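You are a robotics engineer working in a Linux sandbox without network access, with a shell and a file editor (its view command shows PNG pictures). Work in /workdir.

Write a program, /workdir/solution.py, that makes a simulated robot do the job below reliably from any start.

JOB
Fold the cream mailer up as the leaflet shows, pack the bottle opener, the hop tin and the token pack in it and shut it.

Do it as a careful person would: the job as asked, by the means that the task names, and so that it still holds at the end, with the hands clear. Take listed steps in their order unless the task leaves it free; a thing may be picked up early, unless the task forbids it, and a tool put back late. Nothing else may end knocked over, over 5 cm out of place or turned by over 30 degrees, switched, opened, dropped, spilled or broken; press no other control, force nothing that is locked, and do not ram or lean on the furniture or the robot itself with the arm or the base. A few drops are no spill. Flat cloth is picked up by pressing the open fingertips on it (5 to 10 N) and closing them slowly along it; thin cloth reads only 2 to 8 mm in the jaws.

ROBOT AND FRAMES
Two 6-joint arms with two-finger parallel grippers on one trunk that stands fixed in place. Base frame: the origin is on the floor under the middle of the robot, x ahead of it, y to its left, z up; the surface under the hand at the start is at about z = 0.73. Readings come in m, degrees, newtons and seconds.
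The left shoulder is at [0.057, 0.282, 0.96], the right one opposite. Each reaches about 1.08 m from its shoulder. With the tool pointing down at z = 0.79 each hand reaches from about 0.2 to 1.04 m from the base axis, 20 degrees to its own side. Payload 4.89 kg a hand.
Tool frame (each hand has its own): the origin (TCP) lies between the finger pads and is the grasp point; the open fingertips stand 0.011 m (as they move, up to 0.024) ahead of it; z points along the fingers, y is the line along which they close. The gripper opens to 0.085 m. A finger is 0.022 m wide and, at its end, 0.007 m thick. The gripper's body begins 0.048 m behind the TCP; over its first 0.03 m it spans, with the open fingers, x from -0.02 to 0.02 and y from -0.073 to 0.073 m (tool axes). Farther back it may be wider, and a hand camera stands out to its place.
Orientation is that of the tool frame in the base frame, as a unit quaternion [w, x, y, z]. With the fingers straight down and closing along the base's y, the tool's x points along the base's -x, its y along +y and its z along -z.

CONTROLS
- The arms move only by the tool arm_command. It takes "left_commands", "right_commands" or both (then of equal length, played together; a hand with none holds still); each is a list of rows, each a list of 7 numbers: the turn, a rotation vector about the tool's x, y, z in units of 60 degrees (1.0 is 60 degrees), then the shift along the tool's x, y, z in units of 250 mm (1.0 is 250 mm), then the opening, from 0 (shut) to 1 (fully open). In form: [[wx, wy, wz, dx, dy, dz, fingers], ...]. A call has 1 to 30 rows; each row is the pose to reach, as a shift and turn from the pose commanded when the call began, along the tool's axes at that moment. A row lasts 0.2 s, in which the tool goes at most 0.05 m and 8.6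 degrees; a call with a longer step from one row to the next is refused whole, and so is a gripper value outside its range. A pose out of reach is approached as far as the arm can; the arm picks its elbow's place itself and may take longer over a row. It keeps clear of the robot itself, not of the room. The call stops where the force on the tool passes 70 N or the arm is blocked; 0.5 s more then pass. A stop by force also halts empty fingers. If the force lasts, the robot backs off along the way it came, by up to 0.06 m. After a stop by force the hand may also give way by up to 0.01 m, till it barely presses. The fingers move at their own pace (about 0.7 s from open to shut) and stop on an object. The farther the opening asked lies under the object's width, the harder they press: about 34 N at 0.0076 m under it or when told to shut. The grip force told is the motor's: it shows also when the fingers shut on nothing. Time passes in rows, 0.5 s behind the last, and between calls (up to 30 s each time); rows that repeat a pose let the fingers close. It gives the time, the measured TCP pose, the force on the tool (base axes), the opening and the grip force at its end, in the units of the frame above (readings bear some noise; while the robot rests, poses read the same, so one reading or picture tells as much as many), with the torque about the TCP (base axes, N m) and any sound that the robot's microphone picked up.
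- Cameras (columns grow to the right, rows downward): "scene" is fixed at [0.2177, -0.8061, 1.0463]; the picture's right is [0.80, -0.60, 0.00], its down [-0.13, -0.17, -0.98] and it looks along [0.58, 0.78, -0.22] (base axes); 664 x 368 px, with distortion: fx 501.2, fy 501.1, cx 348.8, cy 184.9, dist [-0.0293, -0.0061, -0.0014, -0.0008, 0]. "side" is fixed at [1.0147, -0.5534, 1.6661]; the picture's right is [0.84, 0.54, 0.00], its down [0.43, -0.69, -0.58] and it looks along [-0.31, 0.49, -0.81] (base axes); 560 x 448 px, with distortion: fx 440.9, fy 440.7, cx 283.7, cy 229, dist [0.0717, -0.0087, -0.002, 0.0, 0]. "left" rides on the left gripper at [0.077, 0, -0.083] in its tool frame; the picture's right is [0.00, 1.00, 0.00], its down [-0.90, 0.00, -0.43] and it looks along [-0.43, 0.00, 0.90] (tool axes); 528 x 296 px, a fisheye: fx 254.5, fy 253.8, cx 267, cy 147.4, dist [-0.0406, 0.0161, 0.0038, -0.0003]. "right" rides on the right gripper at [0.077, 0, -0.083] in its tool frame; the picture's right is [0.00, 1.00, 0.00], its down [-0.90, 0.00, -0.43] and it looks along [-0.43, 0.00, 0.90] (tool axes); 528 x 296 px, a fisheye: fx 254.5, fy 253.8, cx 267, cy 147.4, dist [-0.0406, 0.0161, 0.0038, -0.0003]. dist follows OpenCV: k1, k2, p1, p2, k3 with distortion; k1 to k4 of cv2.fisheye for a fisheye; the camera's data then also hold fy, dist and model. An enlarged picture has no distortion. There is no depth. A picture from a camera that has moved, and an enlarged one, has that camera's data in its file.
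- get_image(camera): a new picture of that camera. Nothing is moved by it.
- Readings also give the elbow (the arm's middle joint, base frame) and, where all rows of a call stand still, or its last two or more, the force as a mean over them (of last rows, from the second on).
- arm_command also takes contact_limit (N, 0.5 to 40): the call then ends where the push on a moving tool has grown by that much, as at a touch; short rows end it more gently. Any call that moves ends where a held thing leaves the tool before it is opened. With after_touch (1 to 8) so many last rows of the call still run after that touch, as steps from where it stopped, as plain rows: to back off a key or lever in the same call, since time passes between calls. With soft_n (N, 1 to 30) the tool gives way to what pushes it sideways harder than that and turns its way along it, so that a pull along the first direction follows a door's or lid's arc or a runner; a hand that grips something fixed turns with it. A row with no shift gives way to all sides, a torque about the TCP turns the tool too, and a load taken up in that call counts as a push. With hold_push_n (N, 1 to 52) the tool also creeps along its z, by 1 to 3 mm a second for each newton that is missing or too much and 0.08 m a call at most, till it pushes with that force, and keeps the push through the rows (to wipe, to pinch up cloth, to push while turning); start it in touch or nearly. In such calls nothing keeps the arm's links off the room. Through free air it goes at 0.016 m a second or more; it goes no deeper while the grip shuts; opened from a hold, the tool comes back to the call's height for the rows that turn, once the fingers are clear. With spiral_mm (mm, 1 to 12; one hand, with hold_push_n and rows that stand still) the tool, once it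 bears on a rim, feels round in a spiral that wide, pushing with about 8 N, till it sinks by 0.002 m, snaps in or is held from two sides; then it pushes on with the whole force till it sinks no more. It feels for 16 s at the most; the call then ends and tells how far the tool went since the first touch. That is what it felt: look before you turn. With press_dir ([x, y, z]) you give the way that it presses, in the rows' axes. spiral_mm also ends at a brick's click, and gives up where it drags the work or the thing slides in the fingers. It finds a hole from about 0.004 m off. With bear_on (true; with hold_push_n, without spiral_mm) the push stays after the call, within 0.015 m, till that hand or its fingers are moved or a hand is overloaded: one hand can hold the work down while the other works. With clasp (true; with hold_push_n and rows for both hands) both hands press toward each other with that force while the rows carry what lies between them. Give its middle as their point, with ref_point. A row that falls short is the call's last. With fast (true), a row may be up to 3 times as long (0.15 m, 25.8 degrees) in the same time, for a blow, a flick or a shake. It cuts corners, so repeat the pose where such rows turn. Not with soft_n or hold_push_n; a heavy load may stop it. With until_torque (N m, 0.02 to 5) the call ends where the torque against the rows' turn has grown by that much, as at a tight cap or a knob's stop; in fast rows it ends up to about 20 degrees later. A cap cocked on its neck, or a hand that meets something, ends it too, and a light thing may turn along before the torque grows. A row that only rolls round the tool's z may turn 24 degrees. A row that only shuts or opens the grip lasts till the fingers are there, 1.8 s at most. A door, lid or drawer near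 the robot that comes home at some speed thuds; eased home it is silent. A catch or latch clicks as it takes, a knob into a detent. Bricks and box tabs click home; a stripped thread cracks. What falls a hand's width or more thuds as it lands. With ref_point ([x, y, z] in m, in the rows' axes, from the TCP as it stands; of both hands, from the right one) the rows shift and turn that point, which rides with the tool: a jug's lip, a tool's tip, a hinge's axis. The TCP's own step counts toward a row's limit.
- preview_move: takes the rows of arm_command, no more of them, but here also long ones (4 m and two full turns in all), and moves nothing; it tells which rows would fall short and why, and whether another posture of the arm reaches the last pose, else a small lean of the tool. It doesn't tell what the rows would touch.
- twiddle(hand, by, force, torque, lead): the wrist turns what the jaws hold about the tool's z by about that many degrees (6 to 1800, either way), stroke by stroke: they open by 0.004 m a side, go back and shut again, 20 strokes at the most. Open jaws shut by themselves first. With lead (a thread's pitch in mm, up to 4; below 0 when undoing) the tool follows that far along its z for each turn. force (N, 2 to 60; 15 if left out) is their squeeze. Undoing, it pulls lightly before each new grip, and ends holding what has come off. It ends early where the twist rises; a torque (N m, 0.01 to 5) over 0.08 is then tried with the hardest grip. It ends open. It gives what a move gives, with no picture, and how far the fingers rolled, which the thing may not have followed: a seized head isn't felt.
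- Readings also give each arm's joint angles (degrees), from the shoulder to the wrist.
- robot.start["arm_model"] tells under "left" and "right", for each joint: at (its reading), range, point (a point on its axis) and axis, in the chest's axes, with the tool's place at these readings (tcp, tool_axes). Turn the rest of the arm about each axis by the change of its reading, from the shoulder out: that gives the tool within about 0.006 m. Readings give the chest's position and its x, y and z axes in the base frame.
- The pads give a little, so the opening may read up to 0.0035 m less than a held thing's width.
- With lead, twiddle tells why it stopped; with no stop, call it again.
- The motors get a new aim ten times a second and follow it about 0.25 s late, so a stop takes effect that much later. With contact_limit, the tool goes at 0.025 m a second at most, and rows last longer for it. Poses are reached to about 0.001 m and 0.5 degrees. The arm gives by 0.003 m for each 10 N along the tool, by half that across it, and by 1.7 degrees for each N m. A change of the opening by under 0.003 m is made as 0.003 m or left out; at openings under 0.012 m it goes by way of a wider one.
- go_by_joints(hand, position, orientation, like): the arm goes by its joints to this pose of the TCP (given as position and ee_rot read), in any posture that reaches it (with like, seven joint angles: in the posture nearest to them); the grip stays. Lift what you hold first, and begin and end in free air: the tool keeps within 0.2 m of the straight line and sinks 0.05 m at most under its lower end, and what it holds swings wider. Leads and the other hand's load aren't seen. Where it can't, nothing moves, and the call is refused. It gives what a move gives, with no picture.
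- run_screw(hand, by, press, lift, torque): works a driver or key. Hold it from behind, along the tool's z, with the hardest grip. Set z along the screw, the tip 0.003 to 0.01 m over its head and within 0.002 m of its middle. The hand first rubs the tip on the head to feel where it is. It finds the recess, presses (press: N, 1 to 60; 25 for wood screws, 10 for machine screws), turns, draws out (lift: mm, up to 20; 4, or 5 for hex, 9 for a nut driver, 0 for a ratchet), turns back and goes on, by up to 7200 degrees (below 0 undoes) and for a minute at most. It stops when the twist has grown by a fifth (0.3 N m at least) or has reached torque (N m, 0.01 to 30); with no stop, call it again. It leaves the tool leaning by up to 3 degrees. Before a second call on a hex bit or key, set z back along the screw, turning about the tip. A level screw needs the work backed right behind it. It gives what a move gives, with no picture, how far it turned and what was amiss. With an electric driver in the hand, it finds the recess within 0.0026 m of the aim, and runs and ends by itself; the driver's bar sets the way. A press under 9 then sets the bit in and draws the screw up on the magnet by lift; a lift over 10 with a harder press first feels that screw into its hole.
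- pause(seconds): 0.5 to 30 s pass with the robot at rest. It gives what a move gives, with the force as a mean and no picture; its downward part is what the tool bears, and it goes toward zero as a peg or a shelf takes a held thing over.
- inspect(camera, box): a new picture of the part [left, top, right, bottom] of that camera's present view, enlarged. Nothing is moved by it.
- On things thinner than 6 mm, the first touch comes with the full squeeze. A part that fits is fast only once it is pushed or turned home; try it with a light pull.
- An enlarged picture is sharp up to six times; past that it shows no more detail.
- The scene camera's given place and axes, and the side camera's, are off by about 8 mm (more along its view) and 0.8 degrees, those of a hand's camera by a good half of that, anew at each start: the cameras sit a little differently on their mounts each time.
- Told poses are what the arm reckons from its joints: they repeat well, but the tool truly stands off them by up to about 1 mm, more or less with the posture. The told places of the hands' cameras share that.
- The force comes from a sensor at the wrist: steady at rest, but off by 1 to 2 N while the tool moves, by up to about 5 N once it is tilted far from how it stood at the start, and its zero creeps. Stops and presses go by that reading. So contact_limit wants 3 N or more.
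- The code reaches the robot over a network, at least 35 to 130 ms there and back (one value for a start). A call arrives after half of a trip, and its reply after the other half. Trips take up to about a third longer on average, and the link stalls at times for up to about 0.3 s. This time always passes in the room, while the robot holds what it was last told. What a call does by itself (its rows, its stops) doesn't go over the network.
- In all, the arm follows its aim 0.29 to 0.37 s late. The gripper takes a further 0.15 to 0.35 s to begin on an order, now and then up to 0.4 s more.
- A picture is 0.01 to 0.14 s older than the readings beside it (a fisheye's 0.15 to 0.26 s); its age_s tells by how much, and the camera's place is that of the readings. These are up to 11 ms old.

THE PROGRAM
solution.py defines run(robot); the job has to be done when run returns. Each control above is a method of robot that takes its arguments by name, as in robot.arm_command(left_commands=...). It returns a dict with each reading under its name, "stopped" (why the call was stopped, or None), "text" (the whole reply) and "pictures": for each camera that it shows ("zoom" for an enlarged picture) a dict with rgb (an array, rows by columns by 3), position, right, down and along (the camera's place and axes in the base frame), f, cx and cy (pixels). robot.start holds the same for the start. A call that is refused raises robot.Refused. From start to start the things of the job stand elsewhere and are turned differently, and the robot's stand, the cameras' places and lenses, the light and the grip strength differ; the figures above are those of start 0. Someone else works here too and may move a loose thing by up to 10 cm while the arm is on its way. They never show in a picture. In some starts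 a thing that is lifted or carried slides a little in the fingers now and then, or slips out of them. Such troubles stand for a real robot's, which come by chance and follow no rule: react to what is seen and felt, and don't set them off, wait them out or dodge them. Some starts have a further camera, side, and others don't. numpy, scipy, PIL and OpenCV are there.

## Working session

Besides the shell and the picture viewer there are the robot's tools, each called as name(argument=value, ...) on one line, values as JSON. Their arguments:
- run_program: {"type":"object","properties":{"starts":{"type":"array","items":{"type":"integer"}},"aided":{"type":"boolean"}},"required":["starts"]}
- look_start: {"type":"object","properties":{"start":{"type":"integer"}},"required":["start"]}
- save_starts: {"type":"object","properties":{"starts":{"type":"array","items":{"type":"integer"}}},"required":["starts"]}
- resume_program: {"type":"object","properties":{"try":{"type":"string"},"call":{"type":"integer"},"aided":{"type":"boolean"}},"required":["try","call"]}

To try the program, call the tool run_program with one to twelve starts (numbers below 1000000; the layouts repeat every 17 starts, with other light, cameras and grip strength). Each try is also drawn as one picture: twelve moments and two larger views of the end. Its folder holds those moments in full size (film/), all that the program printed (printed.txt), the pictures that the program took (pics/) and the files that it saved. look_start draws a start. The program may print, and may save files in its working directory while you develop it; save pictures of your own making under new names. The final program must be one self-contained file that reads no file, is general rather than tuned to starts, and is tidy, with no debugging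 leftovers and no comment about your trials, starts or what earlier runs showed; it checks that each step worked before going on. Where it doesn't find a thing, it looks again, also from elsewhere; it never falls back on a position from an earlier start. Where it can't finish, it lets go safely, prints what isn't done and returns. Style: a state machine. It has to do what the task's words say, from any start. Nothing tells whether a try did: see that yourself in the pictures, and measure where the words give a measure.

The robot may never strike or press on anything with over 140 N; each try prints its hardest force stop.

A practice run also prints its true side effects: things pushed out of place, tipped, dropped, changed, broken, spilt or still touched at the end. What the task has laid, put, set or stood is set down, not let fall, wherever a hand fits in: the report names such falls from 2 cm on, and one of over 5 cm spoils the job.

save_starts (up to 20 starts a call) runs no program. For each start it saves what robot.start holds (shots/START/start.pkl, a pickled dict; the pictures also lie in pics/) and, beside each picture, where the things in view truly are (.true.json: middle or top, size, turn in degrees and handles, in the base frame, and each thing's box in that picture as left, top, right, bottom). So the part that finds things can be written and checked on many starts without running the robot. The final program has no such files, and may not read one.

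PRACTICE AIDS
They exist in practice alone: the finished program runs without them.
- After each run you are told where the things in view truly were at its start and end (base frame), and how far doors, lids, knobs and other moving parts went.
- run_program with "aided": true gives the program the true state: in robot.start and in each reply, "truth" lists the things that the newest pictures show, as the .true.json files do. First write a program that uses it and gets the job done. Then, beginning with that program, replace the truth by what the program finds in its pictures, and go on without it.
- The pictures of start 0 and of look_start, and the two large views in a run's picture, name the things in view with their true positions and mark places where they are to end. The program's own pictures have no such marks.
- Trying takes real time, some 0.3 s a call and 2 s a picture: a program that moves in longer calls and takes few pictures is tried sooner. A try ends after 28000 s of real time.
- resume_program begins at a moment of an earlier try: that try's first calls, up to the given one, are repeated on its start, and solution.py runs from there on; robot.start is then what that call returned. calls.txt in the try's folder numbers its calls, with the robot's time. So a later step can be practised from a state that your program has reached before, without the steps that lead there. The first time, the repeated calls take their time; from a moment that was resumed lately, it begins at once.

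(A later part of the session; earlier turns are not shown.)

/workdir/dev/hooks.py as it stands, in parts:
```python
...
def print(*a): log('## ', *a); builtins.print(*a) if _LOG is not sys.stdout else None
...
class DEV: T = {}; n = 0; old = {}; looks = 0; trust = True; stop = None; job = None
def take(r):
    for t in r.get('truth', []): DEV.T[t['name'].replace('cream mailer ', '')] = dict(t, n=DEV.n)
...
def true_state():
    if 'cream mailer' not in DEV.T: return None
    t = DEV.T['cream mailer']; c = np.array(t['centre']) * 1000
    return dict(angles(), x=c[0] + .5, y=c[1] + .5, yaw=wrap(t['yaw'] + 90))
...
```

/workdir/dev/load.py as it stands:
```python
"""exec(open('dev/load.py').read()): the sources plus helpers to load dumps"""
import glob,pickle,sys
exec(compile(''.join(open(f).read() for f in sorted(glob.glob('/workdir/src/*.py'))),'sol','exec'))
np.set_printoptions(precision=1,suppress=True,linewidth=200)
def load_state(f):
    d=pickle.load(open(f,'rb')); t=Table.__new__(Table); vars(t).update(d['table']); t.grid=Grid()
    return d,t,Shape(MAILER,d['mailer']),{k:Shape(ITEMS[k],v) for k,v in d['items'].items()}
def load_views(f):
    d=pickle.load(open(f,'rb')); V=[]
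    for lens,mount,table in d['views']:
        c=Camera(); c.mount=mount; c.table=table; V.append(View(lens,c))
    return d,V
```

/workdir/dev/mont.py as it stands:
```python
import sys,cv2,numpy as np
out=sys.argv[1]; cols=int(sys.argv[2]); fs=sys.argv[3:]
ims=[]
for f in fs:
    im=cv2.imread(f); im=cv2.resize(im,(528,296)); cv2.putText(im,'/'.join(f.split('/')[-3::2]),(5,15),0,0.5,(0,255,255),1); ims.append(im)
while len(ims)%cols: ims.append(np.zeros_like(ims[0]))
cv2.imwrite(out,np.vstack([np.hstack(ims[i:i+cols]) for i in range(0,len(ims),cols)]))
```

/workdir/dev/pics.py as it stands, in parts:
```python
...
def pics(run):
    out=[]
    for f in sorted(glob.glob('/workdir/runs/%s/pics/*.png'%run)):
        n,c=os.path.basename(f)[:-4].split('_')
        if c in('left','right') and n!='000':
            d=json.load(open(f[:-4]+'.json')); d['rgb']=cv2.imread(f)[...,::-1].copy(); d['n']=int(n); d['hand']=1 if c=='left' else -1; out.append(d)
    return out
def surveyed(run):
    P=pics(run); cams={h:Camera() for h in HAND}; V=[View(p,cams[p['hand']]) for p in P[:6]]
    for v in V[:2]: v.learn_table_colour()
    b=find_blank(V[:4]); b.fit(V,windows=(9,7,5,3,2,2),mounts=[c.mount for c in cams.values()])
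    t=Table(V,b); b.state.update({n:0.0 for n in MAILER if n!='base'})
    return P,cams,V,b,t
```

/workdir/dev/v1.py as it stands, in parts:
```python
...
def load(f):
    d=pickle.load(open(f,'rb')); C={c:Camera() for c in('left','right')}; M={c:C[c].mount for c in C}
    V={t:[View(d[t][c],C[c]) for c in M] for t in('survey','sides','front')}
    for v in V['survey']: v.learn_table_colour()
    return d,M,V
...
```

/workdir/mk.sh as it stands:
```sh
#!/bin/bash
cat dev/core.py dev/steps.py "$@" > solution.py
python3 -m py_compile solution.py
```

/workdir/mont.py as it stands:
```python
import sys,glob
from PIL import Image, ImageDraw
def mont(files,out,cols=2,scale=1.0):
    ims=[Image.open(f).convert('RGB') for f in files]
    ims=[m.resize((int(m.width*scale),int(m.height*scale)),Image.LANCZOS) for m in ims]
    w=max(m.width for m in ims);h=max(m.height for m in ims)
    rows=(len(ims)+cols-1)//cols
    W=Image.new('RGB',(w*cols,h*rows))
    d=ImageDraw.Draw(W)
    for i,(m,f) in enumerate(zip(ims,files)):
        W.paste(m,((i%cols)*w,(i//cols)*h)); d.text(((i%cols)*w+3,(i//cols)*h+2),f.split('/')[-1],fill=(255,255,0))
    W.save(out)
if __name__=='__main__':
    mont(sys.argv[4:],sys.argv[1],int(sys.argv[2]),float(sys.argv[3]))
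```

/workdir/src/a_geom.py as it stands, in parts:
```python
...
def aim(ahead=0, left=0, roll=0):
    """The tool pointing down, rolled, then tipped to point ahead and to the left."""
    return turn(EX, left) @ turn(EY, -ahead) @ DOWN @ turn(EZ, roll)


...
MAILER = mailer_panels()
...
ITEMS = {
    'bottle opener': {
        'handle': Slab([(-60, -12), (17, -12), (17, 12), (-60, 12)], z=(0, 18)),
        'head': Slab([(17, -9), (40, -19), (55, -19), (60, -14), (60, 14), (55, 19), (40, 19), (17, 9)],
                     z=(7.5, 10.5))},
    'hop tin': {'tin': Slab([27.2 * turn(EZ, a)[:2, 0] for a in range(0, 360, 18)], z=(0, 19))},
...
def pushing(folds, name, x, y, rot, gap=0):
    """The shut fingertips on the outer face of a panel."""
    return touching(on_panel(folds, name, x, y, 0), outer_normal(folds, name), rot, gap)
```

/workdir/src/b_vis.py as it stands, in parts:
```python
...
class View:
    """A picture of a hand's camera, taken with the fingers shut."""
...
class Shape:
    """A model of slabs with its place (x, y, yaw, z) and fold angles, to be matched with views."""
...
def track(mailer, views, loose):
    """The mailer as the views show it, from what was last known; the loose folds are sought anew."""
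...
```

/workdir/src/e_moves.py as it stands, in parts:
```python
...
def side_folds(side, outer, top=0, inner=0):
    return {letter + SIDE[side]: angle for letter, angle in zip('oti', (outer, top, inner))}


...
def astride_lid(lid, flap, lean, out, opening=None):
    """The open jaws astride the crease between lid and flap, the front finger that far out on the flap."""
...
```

```bash
cd /workdir && cat build.py; ls dev; cat dev/hooks.py 2>/dev/null; cat dev/x_align.py | head -60
```

```text
"""build.py final | dev [stop=NAME] [from=runs/X/sNNN.pkl] [notrust] [extra=file]"""
import sys,glob,re,base64,zlib,py_compile
src=''.join(open(f).read() for f in sorted(glob.glob('/workdir/src/*.py')))
opt=dict(a.split('=') if '=' in a else (a,1) for a in sys.argv[1:])
if 'final' in opt: src=''.join(l for l in src.splitlines(True) if not l.rstrip().endswith('# dev'))
else:
    src+=open('/workdir/dev/hooks.py').read()
    if 'stop' in opt: src+='DEV.stop=%r\n'%opt['stop']
    if 'notrust' in opt: src+='DEV.trust=False\n'
    if 'from' in opt: src+='SAVED=(%d,%r)\n'%(int(re.search(r's(\d+).pkl',opt['from']).group(1)),base64.b64encode(zlib.compress(open(opt['from'],'rb').read())).decode())
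    if 'extra' in opt: src+=open(opt['extra']).read()
out=opt.get('out','/workdir/solution.py'); open(out,'w').write(src); py_compile.compile(out,doraise=True)
al.py
brief.py
core.py
dry.py
e1.py
e10.py
e11.py
e12.py
e13.py
e14.py
e15.py
e16.py
e17.py
e18.py
e19.py
e2.py
e20.py
e21.py
e22.py
e23.py
e24.py
e3.py
e4.py
e5.py
e6.py
e7.py
e8.py
e9.py
ed.py
hooks.py
it.py
layouts.py
lib.py
load.py
mont.py
p1.py
p2.py
p3.py
p4.py
p5.py
p6.py
peek.py
pics.py
poses.txt
sim.py
steps.py
steps_old.py
tr.py
util.py
v1.py
v3.py
x_align.py
x_front.py
x_prev.py
x_prev2.py


# ======================= dev hooks
import os, sys, time, pickle, builtins, traceback
np.set_printoptions(precision=1, suppress=True, linewidth=200)
_LOG = sys.stdout if os.path.exists('mk.sh') else open('log.txt', 'w')
def log(*a): builtins.print(*a, file=_LOG, flush=True)
def print(*a): log('## ', *a); builtins.print(*a) if _LOG is not sys.stdout else None
TN = {'front wall': 'F', 'back wall': 'B', 'lid': 'lid', 'tuck flap': 'flap'}
for _s, _k in (('left', 'L'), ('right', 'R')):
    TN.update({_s + ' front ear': 'eF' + _k, _s + ' back ear': 'eB' + _k, _s + ' outer wall': 'o' + _k, _s + ' wall top': 't' + _k, _s + ' inner wall': 'i' + _k, _s + ' lid wing': 'w' + _k})
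class DEV: T = {}; n = 0; old = {}; looks = 0; trust = True; stop = None; job = None
def take(r):
    for t in r.get('truth', []): DEV.T[t['name'].replace('cream mailer ', '')] = dict(t, n=DEV.n)
def angles(): return {v: DEV.T[k]['now'] for k, v in TN.items() if k in DEV.T}
def true_state():
    if 'cream mailer' not in DEV.T: return None
    t = DEV.T['cream mailer']; c = np.array(t['centre']) * 1000
    return dict(angles(), x=c[0] + .5, y=c[1] + .5, yaw=wrap(t['yaw'] + 90))
_call = Rig.call
def call(self, control, **a):
    DEV.n += 1; r = _call(self, control, **a); take(r)
    if control == 'get_image': return r
    f = sys._getframe(1)
    while f.f_code.co_name in ('move', 'go', 'wait', 'bear_down', 'views_from', '<listcomp>', '<dictcomp>'): f = f.f_back
    A = angles(); ch = ' '.join('%s=%.0f' % (k, v) for k, v in A.items() if abs(v - DEV.old.get(k, 0)) >= 1.5)
    DEV.old = {k: (v if abs(v - DEV.old.get(k, 0)) >= 1.5 else DEV.old.get(k, 0)) for k, v in A.items()}
    t = DEV.T.get('cream mailer'); box = '%d,%d,%d,%d t%d' % (*np.array(t['centre']) * 1000 - (0, 0, 730), wrap(t['yaw'] + 90), t['tilt']) if t else ''
    extra = ' '.join(str(r[k])[:130] for k in r if k != 'text' and r[k] and ('reach' in k or k in ('heard', 'stopped'))) if True else ''
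    log('%d t%.0f %s:%d | %s | %s | L%d,%d,%d R%d,%d,%d o%.1f/%.1f %s' % (DEV.n, r['clock'], f.f_code.co_name, f.f_lineno, ch, box, *self.force(1), *self.force(-1), self.gap(1), self.gap(-1), extra))
    return r
Rig.call = call
def dump(tag, views, **more):
    DEV.looks += 1
    pickle.dump(dict(more, n=DEV.n, T=dict(DEV.T), truth=true_state(), views=[(v.lens, v.mount.copy(), v.camera.table) for v in views]), open('v%03d_%s.pkl' % (DEV.n, tag), 'wb'))
_track = track
def track(mailer, views, touched, *rest):
    dump('track', views, prior=dict(mailer.state), touched=list(touched)); tr = true_state(); t0 = time.process_time()
    try: sh = _track(mailer, views, touched, *rest)
    except Setback:
        log('TRACK FAILED')
        if not (tr and DEV.trust): raise
        return Shape(MAILER, {**mailer.state, **tr})
    txt = 'TRACK %.2f (%.1fs) ' % (sh.support(views), time.process_time() - t0)
    if not tr: log(txt, ' '.join('%s=%.1f' % kv for kv in sh.state.items() if abs(kv[1]) > .5)); return sh
    e = {k: wrap(sh.state[k] - v) if k not in 'xy' else sh.state[k] - v for k, v in tr.items()}
    log(txt, 'err %.1f %.1f %.1f' % (e['x'], e['y'], e['yaw']), ' '.join('%s=%.0f%+.0f' % (k, tr[k], v) for k, v in e.items() if k in MAILER and (abs(v) > 5 or k in touched)))
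    if DEV.trust:
        bad = [k for k, v in e.items() if abs(v) > (4 if k in MAILER else 3 if k != 'yaw' else 2)]
        if bad: log('   OVERRIDE', bad); sh.state.update({k: tr[k] for k in bad})
    return sh
_find_item = find_item
def find_item(name, views, grid, allowed=True, floor=0.0, heading=None):
    it = _find_item(name, views, grid, allowed, floor, heading); t = DEV.T.get(name)
    if grid.cell < 4: dump('item_' + name.split()[-1], views, name=name, grid=(grid.low, grid.cell, grid.x.shape), allowed=allowed, floor=floor)
    if it is None:
        if grid.cell < 4 or len(views) > 2: log('   item', name, 'None')
    elif t:
        e = np.array([it.state['x'] - t['centre'][0] * 1000 - .5, it.state['y'] - t['centre'][1] * 1000 - .5, wrap(it.state['yaw'] - t['yaw'], SYMMETRY[name]) * (name != 'hop tin')])
        if grid.cell < 4 or len(views) > 2 or np.abs(e).max() > 5: log('   item', name, 'err', e, '%.2f' % it.score[0], it.score[1], DEV.job.frame.local(np.array(t['centre']) * 1000) if floor else '', 'yaw %d tilt %d' % (wrap(t['yaw'] - DEV.job.frame.yaw), t['tilt']) if floor else '')
    else: log('   item', name, '%.0f %.0f %.0f' % (it.state['x'], it.state['y'], it.state['yaw']), '%.2f' % it.score[0], it.score[1], DEV.job.frame.local(it.frame.origin) if floor else '')
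    return it
_Table = Table
def Table(views, blank):
    dump('survey', views, prior=dict(blank.state)); t = _Table(views, blank)
    log('TABLE', t.edge, t.right, t.left, 'mounts', views[0].mount, views[1].mount, 'support %.2f' % blank.support(views)); return t
class Stop(Exception): pass
_next = Job.next_state
def next_state(self):
    keep = {k: v for k, v in vars(self).items() if k not in ('rig', 'tries', 'table', 'mailer', 'items', 'packed', 'route', 'frame')}; keep['goal'] = self.route and (self.route[-1].x, self.route[-1].y, 0)
    if self.mailer: pickle.dump(dict(keep=keep, table=vars(self.table) | {'grid': None}, mailer=self.mailer.state, items={k: v.state for k, v in self.items.items()}, packed={k: v.state for k, v in self.packed.items()}, cams={h: vars(c) for h, c in self.rig.cameras.items()}, aims=self.rig.aims), open('s%03d.pkl' % DEV.n, 'wb'))
    step = _next(self); name = step[0].__name__ if step[0] else None
    log('=== %d %s %s' % (DEV.n, name, step[1:]))
    if name is not None and name == DEV.stop: raise Stop
    return step
Job.next_state = next_state
def restore(job, d):
    vars(job).update(d['keep']); job.table = _Table.__new__(_Table); vars(job.table).update(d['table']); job.table.grid = Grid()
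    job.route = d['keep'].get('goal') and [Frame(*d['keep']['goal'])]
    job.mailer = Shape(MAILER, d['mailer']); job.frame = job.mailer.frame
    job.items = {k: Shape(ITEMS[k], v) for k, v in d['items'].items()}; job.packed = {k: Shape(ITEMS[k], v) for k, v in d['packed'].items()}
    for h, c in d['cams'].items(): vars(job.rig.cameras[h]).update(c)
    job.rig.aims = d['aims']; job.rig.adrift = set()
SAVED = None
def run(robot):
    take(robot.start); job = DEV.job = Job(robot)
    if SAVED:
        import base64, zlib; DEV.n = SAVED[0]; restore(job, pickle.loads(zlib.decompress(base64.b64decode(SAVED[1]))))
    try: job.run()
    except Stop: pass
    except Exception: log(traceback.format_exc()); raise
    log('END', ' '.join('%s=%.0f' % kv for kv in angles().items()))

def stroke(job, frames, notches, roll, gap, step, z):
    rig = job.rig
    def upright(hand, place, gap, z): return place(notch_finger(notches[hand], roll, gap, z))
    def fingers(places, gap, z):
        return {hand: [leant(hand, upright(hand, place, gap, z + table[hand]), leans[hand]) for place in places] for hand in HAND}
    leans = {hand: max(lean_needed(hand, upright(hand, place, 5, 0), 60) for place in frames) for hand in HAND}
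    table = dict.fromkeys(HAND, 0); seen = frames[0]
    rig.move(fingers([seen], 5, 40)); rig.move(fingers([seen], 5, 12)); rig.move(fingers([seen], 5, 3), contact_limit=8); rig.move(fingers([seen] * 2, 5, -1))
    table = {hand: rig.tip_height(hand) for hand in HAND}
    rig.move(fingers([seen], 5, z))
    rig.move(fingers(frames + frames[-1:], gap, z), step=step)
    out = 'lean %d table %.1f %.1f h %.1f %.1f Fz %.0f %.0f' % (max(leans.values()), table[1], table[-1], rig.tip_height(1), rig.tip_height(-1), rig.force(1)[2], rig.force(-1)[2])
    rig.move({hand: fingers(frames[-1:], 4, 3)[hand] + fingers(frames[-1:], 4, 60)[hand] for hand in HAND})
    return out
def now():
    s = true_state(); return Frame(s['x'], s['y'], s['yaw'])

def run(robot):
    job = DEV.job = Job(robot); take(robot.start); table = _Table.__new__(_Table); table.edge = 500.
    P0 = (586, -92, 0)
    TOUR = [(780, -111, 125), (700, -146, 90), P0, (685, -150, 16), P0, (680, -20, -52), P0, (700, -146, 90)]
    for gap, step, z in VARIANTS:
        out = []
        for goal in TOUR:
            for k in range(4):
                f = now()
                if np.hypot(f.x - goal[0], f.y - goal[1]) < 13 and abs(f.yaw - goal[2]) < 4.5: break
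                a = np.array((f.x, f.y, f.yaw)); n = int(np.abs((goal - a) / (25, 25, 6.1)).max()) + 2
                fr, N, roll = plan_stroke(table, [Frame(*p) for p in np.linspace(a, goal, n)])
                if len(fr) < 2: out.append('X'); break
                try: o = stroke(job, fr, N, roll, gap, step, z)
                except Setback as e: out.append(str(e)[:30]); job.retreat(); continue
                g = now(); m = (g.x - fr[-1].x, g.y - fr[-1].y, g.yaw - fr[-1].yaw); log(goal, o, m)
                out.append('.' if np.hypot(*m[:2]) < 13 and abs(m[2]) < 4.5 else '[%.0f %.0f %.0f F%s]' % (*m, o.split('Fz')[1]))
            out.append('|')
        builtins.print((gap, step, z), ''.join(out))
VARIANTS = [(1, 20, 1), (2, 12, .3), (2, 12, 0), (2, 8, .3), (2, 12, -.4), (2, 8, 0)]
```

```bash
cd /workdir && python3 dev/mont.py m.png 2 runs/052_start390/pics/308_left.png runs/052_start390/pics/309_right.png runs/052_start390/pics/319_left.png runs/052_start390/pics/320_right.png; ls runs/052_start390 runs/052_start390/film; cat runs/052_start390/printed.txt
```

```text
runs/052_start390:
calls.txt
film
film.png
pics
printed.txt
solution.py

runs/052_start390/film:
00_0s.png
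01_27s.png
02_50s.png
03_74s.png
04_111s.png
05_143s.png
06_184s.png
07_233s.png
08_297s.png
09_371s.png
10_463s.png
11_567s.png
shut_lid []: the lid meets something
look: the mailer is not where it was
look: the mailer is not where it was
look: the mailer is not where it was
Not done: shutting the lid
```

```bash
cd /workdir && cat dev/pics.py; cat > dev/x_peek.py <<'EOF'

def run(robot):
    take(robot.start); s = robot.start
    builtins.print({k: s[k] for k in s if k.endswith(('force', 'opening', 'position')) or k in ('stopped', 'clock')})
    r = robot.get_image(camera='left'); take(r); r = robot.get_image(camera='right'); take(r); r = robot.get_image(camera='scene'); take(r)
    try: r = robot.get_image(camera='side'); take(r)
    except Exception: pass
    builtins.print(' '.join('%s=%.1f' % kv for kv in true_state().items()), DEV.T['cream mailer']['tilt'])
    for n in ITEMS:
        if n in DEV.T: builtins.print(n, DEV.T[n]['centre'], DEV.T[n]['yaw'], DEV.T[n]['tilt'])
EOF
python3 build.py dev extra=dev/x_peek.py
```

```text
"""exec after load.py: views from the saved pictures of an unaided try"""
import json,os
def pics(run):
    out=[]
    for f in sorted(glob.glob('/workdir/runs/%s/pics/*.png'%run)):
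        n,c=os.path.basename(f)[:-4].split('_')
        if c in('left','right') and n!='000':
            d=json.load(open(f[:-4]+'.json')); d['rgb']=cv2.imread(f)[...,::-1].copy(); d['n']=int(n); d['hand']=1 if c=='left' else -1; out.append(d)
    return out
def surveyed(run):
    P=pics(run); cams={h:Camera() for h in HAND}; V=[View(p,cams[p['hand']]) for p in P[:6]]
    for v in V[:2]: v.learn_table_colour()
    b=find_blank(V[:4]); b.fit(V,windows=(9,7,5,3,2,2),mounts=[c.mount for c in cams.values()])
    t=Table(V,b); b.state.update({n:0.0 for n in MAILER if n!='base'})
    return P,cams,V,b,t
```

resume_program(try="052_start390", call=274, aided=true)

```text
start 390: the program ran to its end; ended at 555 s after 4 calls; force stops 0; side effects: gift flap is still touched; picture: runs/053_start390/film.png
truly, at the start (base frame, m): cream mailer middle [0.673, 0.059, 0.731], turned -61.0 degrees; bottle opener middle [0.698, 0.429, 0.739], turned -13.0 degrees; cream mailer inside top [0.677, 0.061, 0.733], turned -61.0 degrees; hop tin middle [0.848, 0.42, 0.739], turned -122.0 degrees; token pack middle [0.704, -0.313, 0.739], turned 86.0 degrees; cream mailer left inner wall middle [0.575, 0.238, 0.731], turned to 0.0 degrees (shut 90.0, open 0.0); cream mailer left back ear middle [0.692, 0.215, 0.731], turned to 0.0 degrees (shut 90.0, open 0.0); cream mailer left lid wing middle [0.78, 0.249, 0.731], turned to 0.0 degrees (shut 90.0, open 0.0); cream mailer right front ear middle [0.654, -0.097, 0.731], turned to -0.0 degrees (shut 90.0, open 0.0); cream mailer left wall top middle [0.592, 0.208, 0.731], turned to 0.0 degrees (shut 90.0, open 0.0); cream mailer front wall middle [0.592, 0.014, 0.731], turned to 0.0 degrees (shut 90.0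, open 0.0); cream mailer left outer wall middle [0.608, 0.177, 0.731], turned to 0.0 degrees (shut 90.0, open 0.0); cream mailer right outer wall middle [0.738, -0.059, 0.731], turned to 0.0 degrees (shut 90.0, open 0.0); cream mailer right wall top middle [0.755, -0.09, 0.731], turned to 0.0 degrees (shut 90.0, open 0.0); cream mailer right inner wall middle [0.771, -0.12, 0.731], turned to 0.0 degrees (shut 90.0, open 0.0); cream mailer left front ear middle [0.532, 0.127, 0.731], turned to -0.0 degrees (shut 90.0, open 0.0)
truly, at the end (base frame, m): cream mailer middle [0.591, -0.002, 0.731], turned -89.0 degrees; bottle opener middle [0.63, 0.005, 0.742], turned -88.0 degrees; cream mailer inside top [0.595, -0.001, 0.733], turned -89.0 degrees; hop tin middle [0.57, 0.059, 0.742], turned -115.0 degrees; token pack middle [0.572, -0.028, 0.742], turned 91.0 degrees; cream mailer left lid wing middle [0.617, 0.091, 0.851], turned to 91.2 degrees (shut 90.0, open 0.0); cream mailer tuck flap middle [0.606, -0.001, 0.917], turned to 72.5 degrees (shut 90.0, open 0.0); cream mailer lid middle [0.642, 0.0, 0.854], turned to 7.1 degrees (shut 90.0, open 0.0); cream mailer left wall top middle [0.588, 0.099, 0.795], turned to 86.3 degrees (shut 90.0, open 0.0); cream mailer back wall middle [0.651, 0.0, 0.763], turned to 91.2 degrees (shut 90.0, open 0.0); cream mailer left inner wall middle [0.588, 0.095, 0.764], turned to 93.0 degrees (shut 90.0, open 0.0); cream mailer left outer wall middle [0.588, 0.102, 0.763], turned to 89.6 degrees (shut 90.0, open 0.0); cream mailer front wall middle [0.529, -0.003, 0.763], turned to 89.4 degrees (shut 90.0, open 0.0); cream mailer right lid wing middle [0.621, -0.092, 0.851], turned to 91.6 degrees (shut 90.0, open 0.0);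 cream mailer right wall top middle [0.593, -0.102, 0.794], turned to 92.3 degrees (shut 90.0, open 0.0); cream mailer right inner wall middle [0.593, -0.098, 0.763], turned to 87.1 degrees (shut 90.0, open 0.0)
truly, parts that move: cream mailer left inner wall turns from 90 (shut) to 0 (open) degrees: 0 at the start, 0 to 107.7 on the way, 93 at the end; cream mailer left back ear turns from 90 (shut) to 0 (open) degrees: 0 at the start, -50.9 to 146.4 on the way, 89.6 at the end; cream mailer left lid wing turns from 90 (shut) to 0 (open) degrees: 0 at the start, 0 to 160.5 on the way, 91.2 at the end; cream mailer right front ear turns from 90 (shut) to 0 (open) degrees: -0 at the start, -14.1 to 147.3 on the way, 89.5 at the end; cream mailer left wall top turns from 90 (shut) to 0 (open) degrees: 0 at the start, -0.3 to 99.3 on the way, 86.3 at the end; cream mailer front wall turns from 90 (shut) to 0 (open) degrees: 0 at the start, 0 to 141.6 on the way, 89.4 at the end; cream mailer left outer wall turns from 90 (shut) to 0 (open) degrees: 0 at the start, -0.1 to 90.4 on the way, 89.6 at the end; cream mailer right outer wall turns from 90 (shut) to 0 (open) degrees: 0 at the start, 0 to 90.4 on the way, 89.6 at the end
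{'stopped': None, 'clock': 554.3, 'left_position': [0.7052, 0.0939, 0.7918], 'left_contact_force': [-1.3, -0.1, -0.3], 'left_mean force': [-1.54, -0.16, -0.18], 'left_opening': 0.0, 'left_grasp_force': 25.2, 'right_position': [0.6026, 0.0506, 0.8747], 'right_contact_force': [-0.4, 0.1, 2.5], 'right_mean force': [1.27, -1.19, 8.67], 'right_opening': 0.0824, 'right_grasp_force': 0.2, 'chest position': [0.0, 0.0001, 0.96]}
F=89.4 B=91.2 lid=7.1 flap=72.5 eFL=89.5 eBL=89.6 oL=89.6 tL=86.3 iL=93.0 wL=91.2 tR=92.3 iR=87.1 wR=91.6 x=591.5 y=-1.5 yaw=1.0 0
bottle opener [0.63, 0.005, 0.742] -88.0 0
hop tin [0.57, 0.059, 0.742] -115.0 0
token pack [0.572, -0.028, 0.742] 91.0 0
```

resume_program(try="052_start390", call=272, aided=true)

```text
start 390: the program ran to its end; ended at 551 s after 4 calls; force stops 0; side effects: gift lid is still touched; gift flap is still touched; picture: runs/054_start390/film.png
truly, at the start (base frame, m): cream mailer middle [0.673, 0.059, 0.731], turned -61.0 degrees; bottle opener middle [0.698, 0.429, 0.739], turned -13.0 degrees; cream mailer inside top [0.677, 0.061, 0.733], turned -61.0 degrees; hop tin middle [0.848, 0.42, 0.739], turned -122.0 degrees; token pack middle [0.704, -0.313, 0.739], turned 86.0 degrees; cream mailer left inner wall middle [0.575, 0.238, 0.731], turned to 0.0 degrees (shut 90.0, open 0.0); cream mailer left back ear middle [0.692, 0.215, 0.731], turned to 0.0 degrees (shut 90.0, open 0.0); cream mailer left lid wing middle [0.78, 0.249, 0.731], turned to 0.0 degrees (shut 90.0, open 0.0); cream mailer right front ear middle [0.654, -0.097, 0.731], turned to -0.0 degrees (shut 90.0, open 0.0); cream mailer left wall top middle [0.592, 0.208, 0.731], turned to 0.0 degrees (shut 90.0,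 open 0.0); cream mailer front wall middle [0.592, 0.014, 0.731], turned to 0.0 degrees (shut 90.0, open 0.0); cream mailer left outer wall middle [0.608, 0.177, 0.731], turned to 0.0 degrees (shut 90.0, open 0.0); cream mailer right outer wall middle [0.738, -0.059, 0.731], turned to 0.0 degrees (shut 90.0, open 0.0); cream mailer right wall top middle [0.755, -0.09, 0.731], turned to 0.0 degrees (shut 90.0, open 0.0); cream mailer right inner wall middle [0.771, -0.12, 0.731], turned to 0.0 degrees (shut 90.0, open 0.0); cream mailer left front ear middle [0.532, 0.127, 0.731], turned to -0.0 degrees (shut 90.0, open 0.0)
truly, at the end (base frame, m): cream mailer middle [0.606, -0.002, 0.731], turned -88.0 degrees; bottle opener middle [0.646, 0.005, 0.742], turned -88.0 degrees; cream mailer inside top [0.61, -0.002, 0.733], turned -88.0 degrees; hop tin middle [0.585, 0.058, 0.742], turned -115.0 degrees; token pack middle [0.588, -0.028, 0.742], turned 91.0 degrees; cream mailer left lid wing middle [0.632, 0.091, 0.852], turned to 91.2 degrees (shut 90.0, open 0.0); cream mailer tuck flap middle [0.626, -0.001, 0.927], turned to 54.1 degrees (shut 90.0, open 0.0); cream mailer lid middle [0.659, 0.0, 0.854], turned to 6.1 degrees (shut 90.0, open 0.0); cream mailer left wall top middle [0.603, 0.099, 0.795], turned to 86.3 degrees (shut 90.0, open 0.0); cream mailer back wall middle [0.667, 0.0, 0.763], turned to 91.2 degrees (shut 90.0, open 0.0); cream mailer left inner wall middle [0.603, 0.095, 0.764], turned to 93.0 degrees (shut 90.0, open 0.0); cream mailer left outer wall middle [0.603, 0.102, 0.763], turned to 89.6 degrees (shut 90.0, open 0.0); cream mailer right lid wing middle [0.638, -0.092, 0.852], turned to 91.6 degrees (shut 90.0, open 0.0); cream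 mailer front wall middle [0.544, -0.004, 0.763], turned to 89.4 degrees (shut 90.0, open 0.0); cream mailer right wall top middle [0.609, -0.102, 0.794], turned to 92.3 degrees (shut 90.0, open 0.0); cream mailer right inner wall middle [0.609, -0.098, 0.763], turned to 87.1 degrees (shut 90.0, open 0.0)
truly, parts that move: cream mailer left inner wall turns from 90 (shut) to 0 (open) degrees: 0 at the start, 0 to 107.7 on the way, 93 at the end; cream mailer left back ear turns from 90 (shut) to 0 (open) degrees: 0 at the start, -50.9 to 146.4 on the way, 89.6 at the end; cream mailer left lid wing turns from 90 (shut) to 0 (open) degrees: 0 at the start, 0 to 160.5 on the way, 91.2 at the end; cream mailer right front ear turns from 90 (shut) to 0 (open) degrees: -0 at the start, -14.1 to 147.3 on the way, 89.5 at the end; cream mailer left wall top turns from 90 (shut) to 0 (open) degrees: 0 at the start, -0.3 to 99.3 on the way, 86.3 at the end; cream mailer front wall turns from 90 (shut) to 0 (open) degrees: 0 at the start, 0 to 141.6 on the way, 89.4 at the end; cream mailer left outer wall turns from 90 (shut) to 0 (open) degrees: 0 at the start, -0.1 to 90.4 on the way, 89.6 at the end; cream mailer right outer wall turns from 90 (shut) to 0 (open) degrees: 0 at the start, 0 to 90.4 on the way, 89.6 at the end
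{'stopped': None, 'clock': 550.9, 'left_position': [0.7052, 0.0939, 0.7918], 'left_contact_force': [-1.5, 0.1, -0.3], 'left_opening': 0.0, 'left_grasp_force': 25.0, 'right_position': [0.6191, 0.05, 0.8893], 'right_contact_force': [-0.1, -0.2, 1.0], 'right_opening': 0.0808, 'right_grasp_force': 2.8, 'chest position': [0.0001, 0.0001, 0.96]}
F=89.4 B=91.2 lid=6.1 flap=54.1 eFL=89.5 eBL=89.6 oL=89.6 tL=86.3 iL=93.0 wL=91.2 tR=92.3 iR=87.1 wR=91.6 x=606.5 y=-1.5 yaw=2.0 0
bottle opener [0.646, 0.005, 0.742] -88.0 0
hop tin [0.585, 0.058, 0.742] -115.0 0
token pack [0.588, -0.028, 0.742] 91.0 0
```

```bash
cd /workdir && ls runs | tr '\n' ' ' | cut -c1-3000; echo; for f in $(grep -l "=== .* shut_lid" runs/03[4-9]*/log.txt runs/040*/log.txt 2>/dev/null | tail -30); do echo $f; grep -A8 "=== .* shut_lid" $f | grep "shut_lid:" | head -6 | cut -c1-150; done | head -120
```

```text
002_start11 003_start1 004_start1 005_start1 006_start1 007_start1 008_start1 009_start1 010_start1 011_start1 012_start1 013_start1 014_start1 015_start1 016_start1 017_start1 018_start1 019_start1 020_start1 021_start1 021_start18 022_start1 022_start18 022_start35 023_start1 023_start18 023_start35 024_start18 025_start18 026_start18 027_start18 028_start0 028_start10 028_start12 028_start2 028_start3 028_start4 028_start8 028_start9 029_start170 029_start172 029_start174 029_start179 029_start180 029_start183 029_start185 029_start186 030_start187 030_start189 030_start191 030_start192 030_start193 030_start194 030_start196 030_start198 031_start196 032_start196 033_start196 034_start205 034_start207 034_start212 034_start213 034_start214 034_start216 034_start217 034_start218 034_start219 034_start220 035_start207 035_start214 035_start217 035_start218 036_start207 036_start214 036_start217 037_start217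 038_start217 039_start217 040_start221 040_start223 040_start224 040_start225 040_start226 040_start227 040_start228 040_start231 040_start232 040_start236 041_start340 041_start341 041_start342 041_start343 041_start344 041_start345 041_start346 041_start347 041_start348 042_start340 043_start340 044_start340 045_start349 045_start350 045_start351 045_start352 045_start353 045_start354 045_start355 045_start356 045_start357 045_start361 046_start354 047_start354 048_start357 049_start357 050_start357 051_start350 051_start353 051_start354 051_start355 051_start356 051_start357 051_start361 052_start374 052_start375 052_start376 052_start377 052_start378 052_start379 052_start380 052_start381 052_start382 052_start390 053_start390 054_start390 

runs/034_start205/log.txt
250 t490 shut_lid:1468 |  | 619,-1,1,0 t0 | L-1,-2,0 R0,0,0 o0.0/74.9 
251 t491 shut_lid:1470 |  | 617,-1,1,1 t0 | L-1,-2,0 R0,0,0 o0.0/74.9 
252 t493 shut_lid:1472 | B=90 lid=2 | 617,-1,1,1 t0 | L-1,-1,0 R0,0,0 o0.0/74.9 
253 t496 shut_lid:1473 | B=91 lid=34 flap=76 | 618,0,1,0 t0 | L-1,-2,-1 R-1,0,3 o0.0/75.6 
254 t497 shut_lid:1477 | lid=43 flap=88 | 618,0,1,0 t0 | L0,-1,0 R-2,1,3 o0.0/60.1 
255 t498 shut_lid:1477 | lid=48 flap=99 | 618,0,1,0 t0 | L0,-2,0 R-2,0,3 o0.0/54.5 
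runs/034_start207/log.txt
311 t594 shut_lid:1468 |  | 554,-44,1,0 t0 | L-1,0,0 R0,1,0 o0.0/74.9 
312 t596 shut_lid:1470 |  | 553,-44,1,1 t0 | L-1,0,1 R0,1,0 o0.0/74.9 
313 t598 shut_lid:1472 | lid=1 | 553,-44,1,1 t0 | L-2,0,0 R0,1,0 o0.0/74.9 
314 t601 shut_lid:1473 | B=91 lid=32 flap=79 | 552,-43,1,1 t0 | L-2,0,0 R-2,0,3 o0.0/75.7 
315 t602 shut_lid:1477 | lid=42 flap=87 | 554,-43,1,0 t0 | L0,0,0 R-2,1,3 o0.0/60.3 
316 t603 shut_lid:1477 | lid=46 flap=98 | 554,-43,1,0 t0 | L0,0,1 R-2,0,2 o0.0/54.1 
runs/034_start212/log.txt
356 t650 shut_lid:1468 |  | 559,-89,1,0 t0 | L1,0,0 R0,0,1 o0.0/75.2 
357 t652 shut_lid:1470 |  | 557,-90,1,1 t0 | L1,0,0 R0,0,0 o0.0/75.2 
358 t654 shut_lid:1472 | B=90 lid=2 | 557,-90,1,1 t0 | L0,0,0 R0,0,0 o0.0/75.2 
359 t657 shut_lid:1473 | B=91 lid=33 flap=79 | 558,-89,1,0 t0 | L1,-1,-1 R-1,0,4 o0.0/76.0 
360 t658 shut_lid:1477 | lid=42 flap=90 | 558,-89,1,0 t0 | L1,0,-1 R-1,0,3 o0.0/60.1 
361 t659 shut_lid:1477 | lid=48 flap=100 | 559,-89,1,0 t0 | L1,-1,0 R-2,1,2 o0.0/54.8 
runs/034_start213/log.txt
250 t526 shut_lid:1468 |  | 561,-6,1,0 t0 | L0,-3,0 R0,0,0 o0.0/75.3 
251 t527 shut_lid:1470 |  | 560,-6,1,1 t0 | L2,-3,0 R0,0,0 o0.0/75.3 
252 t529 shut_lid:1472 | lid=2 | 559,-6,1,1 t0 | L1,-3,0 R0,0,0 o0.0/75.3 
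253 t532 shut_lid:1473 | B=91 lid=33 flap=78 | 559,-6,1,0 t0 | L1,-3,0 R-1,-1,3 o0.0/75.6 
254 t533 shut_lid:1477 | lid=42 flap=88 | 561,-6,1,0 t0 | L2,-3,0 R-1,0,3 o0.0/59.9 
255 t535 shut_lid:1477 | lid=47 flap=99 | 561,-6,1,0 t0 | L2,-3,0 R-2,0,3 o0.0/54.3 
runs/034_start214/log.txt
324 t582 shut_lid:1468 |  | 555,-71,1,0 t0 | L1,-1,1 R0,0,0 o0.0/75.3 
325 t584 shut_lid:1470 |  | 553,-71,1,1 t0 | L2,-1,1 R0,0,0 o0.0/75.3 
326 t586 shut_lid:1472 | lid=1 | 552,-71,1,1 t0 | L0,-1,1 R0,0,0 o0.0/75.3 
327 t589 shut_lid:1473 | B=91 lid=34 flap=78 | 553,-70,1,1 t0 | L1,-1,1 R0,0,3 o0.0/75.6 
328 t590 shut_lid:1477 | lid=43 flap=89 | 553,-70,1,1 t0 | L1,-1,1 R0,0,3 o0.0/59.9 
329 t592 shut_lid:1477 | lid=48 flap=99 | 554,-70,1,1 t0 | L3,-1,2 R-2,-1,3 o0.0/54.3 
runs/034_start216/log.txt
320 t598 shut_lid:1468 |  | 556,-71,1,0 t0 | L0,0,-1 R0,0,0 o0.0/74.9 
321 t599 shut_lid:1470 |  | 554,-71,1,1 t0 | L1,0,-1 R-1,0,0 o0.0/74.9 
322 t601 shut_lid:1472 | B=90 lid=2 | 554,-71,1,1 t0 | L0,-1,-1 R0,0,1 o0.0/74.9 
323 t604 shut_lid:1473 | B=91 lid=33 flap=79 | 554,-71,1,1 t0 | L0,-1,-1 R-1,-1,3 o0.0/75.6 
324 t605 shut_lid:1477 | lid=42 flap=86 | 556,-71,1,1 t0 | L2,-1,-1 R-2,0,3 o0.0/59.8 
325 t606 shut_lid:1477 | lid=47 flap=97 | 556,-71,1,1 t0 | L2,-1,-1 R-3,0,4 o0.0/54.4 
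runs/034_start217/log.txt
298 t545 shut_lid:1468 |  | 565,4,1,0 t0 | L0,1,2 R0,0,0 o0.0/75.3 
299 t546 shut_lid:1470 |  | 565,4,1,0 t0 | L0,1,3 R0,0,0 o0.0/75.3 
300 t549 shut_lid:1472 | B=90 lid=2 | 564,4,1,0 t0 | L0,1,3 R0,0,0 o0.0/75.3 
301 t552 shut_lid:1473 | B=91 lid=32 flap=79 | 564,5,1,0 t0 | L0,1,2 R-1,0,3 o0.0/76.0 
302 t553 shut_lid:1477 | lid=42 flap=86 | 566,4,1,0 t0 | L1,1,3 R-1,0,3 o0.0/60.1 
303 t555 shut_lid:1477 | lid=47 flap=97 | 566,4,1,0 t0 | L2,1,2 R-3,0,3 o0.0/54.2 
runs/034_start218/log.txt
271 t516 shut_lid:1468 |  | 626,-60,1,0 t0 | L-2,3,2 R0,-1,0 o0.0/75.1 
272 t518 shut_lid:1470 |  | 626,-60,1,0 t0 | L-1,3,2 R0,-1,0 o0.0/75.1 
273 t520 shut_lid:1472 | lid=1 | 626,-60,1,1 t0 | L-1,3,2 R0,-1,0 o0.0/75.1 
274 t522 shut_lid:1473 | B=91 lid=32 flap=78 | 626,-60,1,0 t0 | L-1,2,2 R-2,0,3 o0.0/75.7 
275 t524 shut_lid:1477 | lid=42 flap=88 | 627,-60,1,0 t0 | L0,2,3 R-2,1,3 o0.0/60.1 
276 t525 shut_lid:1477 | lid=46 flap=99 | 627,-60,1,0 t0 | L0,2,3 R-3,0,2 o0.0/54.3 
runs/034_start220/log.txt
268 t540 shut_lid:1468 |  | 615,0,1,0 t0 | L0,0,0 R0,0,0 o0.0/75.1 
269 t541 shut_lid:1470 |  | 613,0,1,1 t0 | L0,0,0 R0,0,0 o0.0/75.1 
270 t544 shut_lid:1472 | lid=2 | 613,0,1,1 t0 | L0,0,0 R0,0,1 o0.0/75.1 
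271 t546 shut_lid:1473 | B=91 lid=33 flap=78 | 613,0,1,1 t0 | L0,0,0 R0,-2,3 o0.0/75.9 
272 t548 shut_lid:1477 | lid=43 flap=86 | 614,0,1,1 t0 | L0,1,0 R0,-1,3 o0.0/60.3 
273 t550 shut_lid:1477 | lid=47 flap=97 | 614,0,1,1 t0 | L1,0,0 R-2,-1,3 o0.0/54.0 
runs/039_start217/log.txt
298 t546 shut_lid:1473 |  | 567,4,1,0 t0 | L0,1,3 R-1,0,0 o0.0/75.3 
299 t548 shut_lid:1475 |  | 566,4,1,0 t0 | L0,1,3 R0,0,0 o0.0/75.3 
300 t551 shut_lid:1477 | lid=2 | 566,4,1,0 t0 | L0,1,2 R0,0,0 o0.0/75.3 
301 t553 shut_lid:1478 | B=91 lid=33 flap=78 | 566,4,1,0 t0 | L0,1,2 R-1,-2,3 o0.0/75.6 
302 t555 shut_lid:1482 | lid=42 flap=87 | 567,4,1,0 t0 | L0,1,2 R-1,0,3 o0.0/60.1 
303 t556 shut_lid:1482 | lid=47 flap=99 | 567,4,1,0 t0 | L1,0,2 R-2,0,3 o0.0/54.2 
runs/040_start221/log.txt
261 t508 shut_lid:1475 |  | 614,-91,1,0 t0 | L0,3,0 R1,0,0 o0.0/74.8 
262 t510 shut_lid:1477 |  | 612,-91,1,1 t0 | L0,2,0 R1,0,0 o0.0/74.8 
263 t512 shut_lid:1479 | B=90 lid=1 | 612,-91,1,1 t0 | L-1,2,0 R1,0,0 o0.0/74.8 
264 t514 shut_lid:1480 | B=91 lid=32 flap=79 | 612,-90,1,1 t0 | L-1,2,0 R0,0,2 o0.0/75.2 
265 t516 shut_lid:1484 | lid=42 flap=88 | 614,-90,1,0 t0 | L0,2,0 R-1,0,3 o0.0/59.6 
266 t517 shut_lid:1484 | lid=47 flap=99 | 614,-90,1,0 t0 | L1,3,0 R-2,0,2 o0.0/54.0 
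runs/040_start223/log.txt
299 t575 shut_lid:1475 |  | 665,-19,1,0 t0 | L0,-1,-1 R1,0,0 o0.0/75.6 
300 t577 shut_lid:1477 |  | 663,-19,1,1 t0 | L0,-1,-1 R1,0,0 o0.0/75.6 
301 t580 shut_lid:1479 | lid=2 | 663,-19,1,1 t0 | L0,-2,-1 R0,0,0 o0.0/75.6 
302 t582 shut_lid:1480 | B=91 lid=33 flap=77 | 664,-19,1,0 t0 | L1,-2,-1 R0,0,2 o0.0/76.0 
303 t584 shut_lid:1484 | lid=42 flap=87 | 664,-19,1,0 t0 | L1,-2,-1 R-1,0,3 o0.0/60.8 
304 t585 shut_lid:1484 | lid=46 flap=98 | 664,-19,1,0 t0 | L2,-2,-1 R-1,0,2 o0.0/54.4 
runs/040_start224/log.txt
287 t564 shut_lid:1475 |  | 559,-41,1,0 t0 | L1,0,-3 R0,0,0 o0.0/75.2 
288 t565 shut_lid:1477 |  | 557,-42,1,1 t0 | L2,0,-2 R0,0,0 o0.0/75.2 
289 t567 shut_lid:1479 | B=90 lid=2 | 557,-42,1,1 t0 | L1,0,-2 R0,0,0 o0.0/75.2 
290 t570 shut_lid:1480 | B=91 lid=33 flap=77 | 558,-41,1,0 t0 | L1,0,-2 R-1,0,3 o0.0/76.0 
291 t571 shut_lid:1484 | lid=42 flap=87 | 558,-41,1,0 t0 | L2,0,-3 R0,0,2 o0.0/60.4 
292 t572 shut_lid:1484 | lid=47 flap=100 | 558,-41,1,0 t0 | L2,-1,-3 R-1,0,3 o0.0/54.0 
runs/040_start226/log.txt
302 t570 shut_lid:1475 |  | 574,28,1,0 t0 | L-2,-2,3 R0,-2,0 o0.0/74.8 
303 t572 shut_lid:1477 |  | 574,28,1,0 t0 | L-1,-4,3 R0,-2,0 o0.0/74.8 
304 t574 shut_lid:1479 | lid=2 | 574,28,1,0 t0 | L-2,-2,3 R0,-1,0 o0.0/74.8 
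305 t576 shut_lid:1480 | B=91 lid=32 flap=79 | 574,28,1,0 t0 | L-2,-2,3 R-1,-3,3 o0.0/75.2 
306 t578 shut_lid:1484 | lid=42 flap=87 | 576,28,1,0 t0 | L-1,-2,3 R-1,0,3 o0.0/60.1 
307 t579 shut_lid:1484 | lid=47 flap=98 | 576,28,1,0 t0 | L0,-2,3 R-2,-1,3 o0.0/54.3 
runs/040_start227/log.txt
264 t507 shut_lid:1475 |  | 565,5,1,0 t0 | L-4,6,0 R0,0,0 o0.0/75.2 
265 t508 shut_lid:1477 |  | 562,5,1,1 t0 | L-3,6,0 R0,0,0 o0.0/75.2 
266 t510 shut_lid:1479 | lid=2 | 562,5,1,1 t0 | L-4,6,0 R0,1,0 o0.0/75.2 
267 t513 shut_lid:1480 | B=91 lid=32 flap=78 | 562,5,1,1 t0 | L-4,5,0 R0,-1,3 o0.0/75.6 
268 t514 shut_lid:1484 | lid=42 flap=87 | 563,6,1,1 t0 | L-2,5,0 R-1,1,3 o0.0/60.1 
269 t515 shut_lid:1484 | lid=47 flap=98 | 563,6,1,1 t0 | L-1,6,0 R-2,2,3 o0.0/54.4 
runs/040_start228/log.txt
289 t555 shut_lid:1475 |  | 616,2,1,0 t0 | L2,-1,0 R0,0,0 o0.0/75.7 
290 t558 shut_lid:1477 |  | 615,2,1,1 t0 | L2,-1,0 R0,0,0 o0.0/75.7 
291 t560 shut_lid:1479 | lid=1 | 615,2,1,1 t0 | L1,-1,0 R0,0,1 o0.0/75.7 
292 t562 shut_lid:1480 | B=91 lid=34 flap=76 | 616,2,1,0 t0 | L2,-1,0 R-1,0,3 o0.0/76.3 
293 t564 shut_lid:1484 | lid=42 flap=88 | 617,2,1,0 t0 | L2,-1,0 R-1,0,3 o0.0/60.5 
294 t565 shut_lid:1484 | lid=47 flap=98 | 617,2,1,0 t0 | L3,-1,1 R-2,-1,3 o0.0/53.9 
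runs/040_start231/log.txt
288 t544 shut_lid:1475 |  | 561,-72,1,0 t0 | L0,0,0 R0,0,0 o0.0/74.9 
289 t546 shut_lid:1477 |  | 560,-72,1,0 t0 | L1,0,0 R0,0,0 o0.0/74.9 
290 t548 shut_lid:1479 | lid=1 | 560,-72,1,0 t0 | L1,0,0 R0,0,0 o0.0/74.9 
291 t551 shut_lid:1480 | B=91 lid=33 flap=79 | 560,-71,1,0 t0 | L1,0,0 R-1,0,4 o0.0/75.6 
292 t552 shut_lid:1484 | lid=43 flap=87 | 561,-72,1,0 t0 | L2,0,0 R-1,1,3 o0.0/59.8 
293 t553 shut_lid:1484 | lid=48 flap=98 | 561,-72,1,0 t0 | L2,-1,0 R-3,0,2 o0.0/54.9 
runs/040_start232/log.txt
```

```bash
cd /workdir && cat dev/load.py; cat > /tmp/a.py <<'EOF'
exec(open('/workdir/dev/load.py').read()); exec(open('/workdir/dev/pics.py').read())
P,cams,V,b,t=surveyed('052_start390')
print(t.edge, [p['n'] for p in P])
st=dict(b.state); st.update(x=620,y=0,yaw=0,F=89,B=90,lid=0,flap=38,eFL=90,eFR=90,eBL=90,eBR=90,wL=92,wR=92,**side_folds(1,90,85,95),**side_folds(-1,90,85,95))
for n in (295,308):
    vs=[View(p,cams[p['hand']]) for p in P if p['n'] in (n,n+1)]
    m=track(Shape(MAILER,dict(st)),vs,['F','B','wL','wR'])
    print(n,{k:round(float(v),1) for k,v in m.state.items()})
print(pushing({'B': 90}, 'B', 110, 75, aim(-14, -58), -1.5)[0])
print(astride_lid(32,82,-4,46,75)[0], astride_lid(0, 42, -10, 48, 75)[0])
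EOF
python3 /tmp/a.py
```

```text
"""exec(open('dev/load.py').read()): the sources plus helpers to load dumps"""
import glob,pickle,sys
exec(compile(''.join(open(f).read() for f in sorted(glob.glob('/workdir/src/*.py'))),'sol','exec'))
np.set_printoptions(precision=1,suppress=True,linewidth=200)
def load_state(f):
    d=pickle.load(open(f,'rb')); t=Table.__new__(Table); vars(t).update(d['table']); t.grid=Grid()
    return d,t,Shape(MAILER,d['mailer']),{k:Shape(ITEMS[k],v) for k,v in d['items'].items()}
def load_views(f):
    d=pickle.load(open(f,'rb')); V=[]
    for lens,mount,table in d['views']:
        c=Camera(); c.mount=mount; c.table=table; V.append(View(lens,c))
    return d,V
500.0 [2, 3, 6, 7, 9, 10, 13, 14, 16, 28, 30, 31, 34, 35, 47, 48, 50, 51, 61, 62, 76, 77, 104, 105, 124, 125, 142, 143, 171, 172, 204, 205, 209, 221, 222, 228, 229, 232, 244, 245, 252, 253, 256, 268, 269, 282, 283, 295, 296, 308, 309, 319, 320, 322, 323, 325, 326]
295 {'x': 624.8, 'y': -0.6, 'yaw': 0.1, 'F': 89.7, 'B': 88.1, 'lid': 0.0, 'flap': 38.0, 'eFL': 90.0, 'eBL': 90.0, 'oL': 90.0, 'tL': 85.0, 'iL': 95.0, 'wL': 91.7, 'eFR': 90.0, 'eBR': 90.0, 'oR': 90.0, 'tR': 85.0, 'iR': 95.0, 'wR': 1.9}
308 {'x': 626.7, 'y': -0.0, 'yaw': 0.2, 'F': 89.8, 'B': 88.3, 'lid': 0.0, 'flap': 38.0, 'eFL': 90.0, 'eBL': 90.0, 'oL': 90.0, 'tL': 85.0, 'iL': 95.0, 'wL': 91.6, 'eFR': 90.0, 'eBR': 90.0, 'oR': 90.0, 'tR': 85.0, 'iR': 95.0, 'wR': 91.4}
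[77.8 93.7 61.6]
[ -6.   50.  159.2] [ 73.3  50.  230.4]
```

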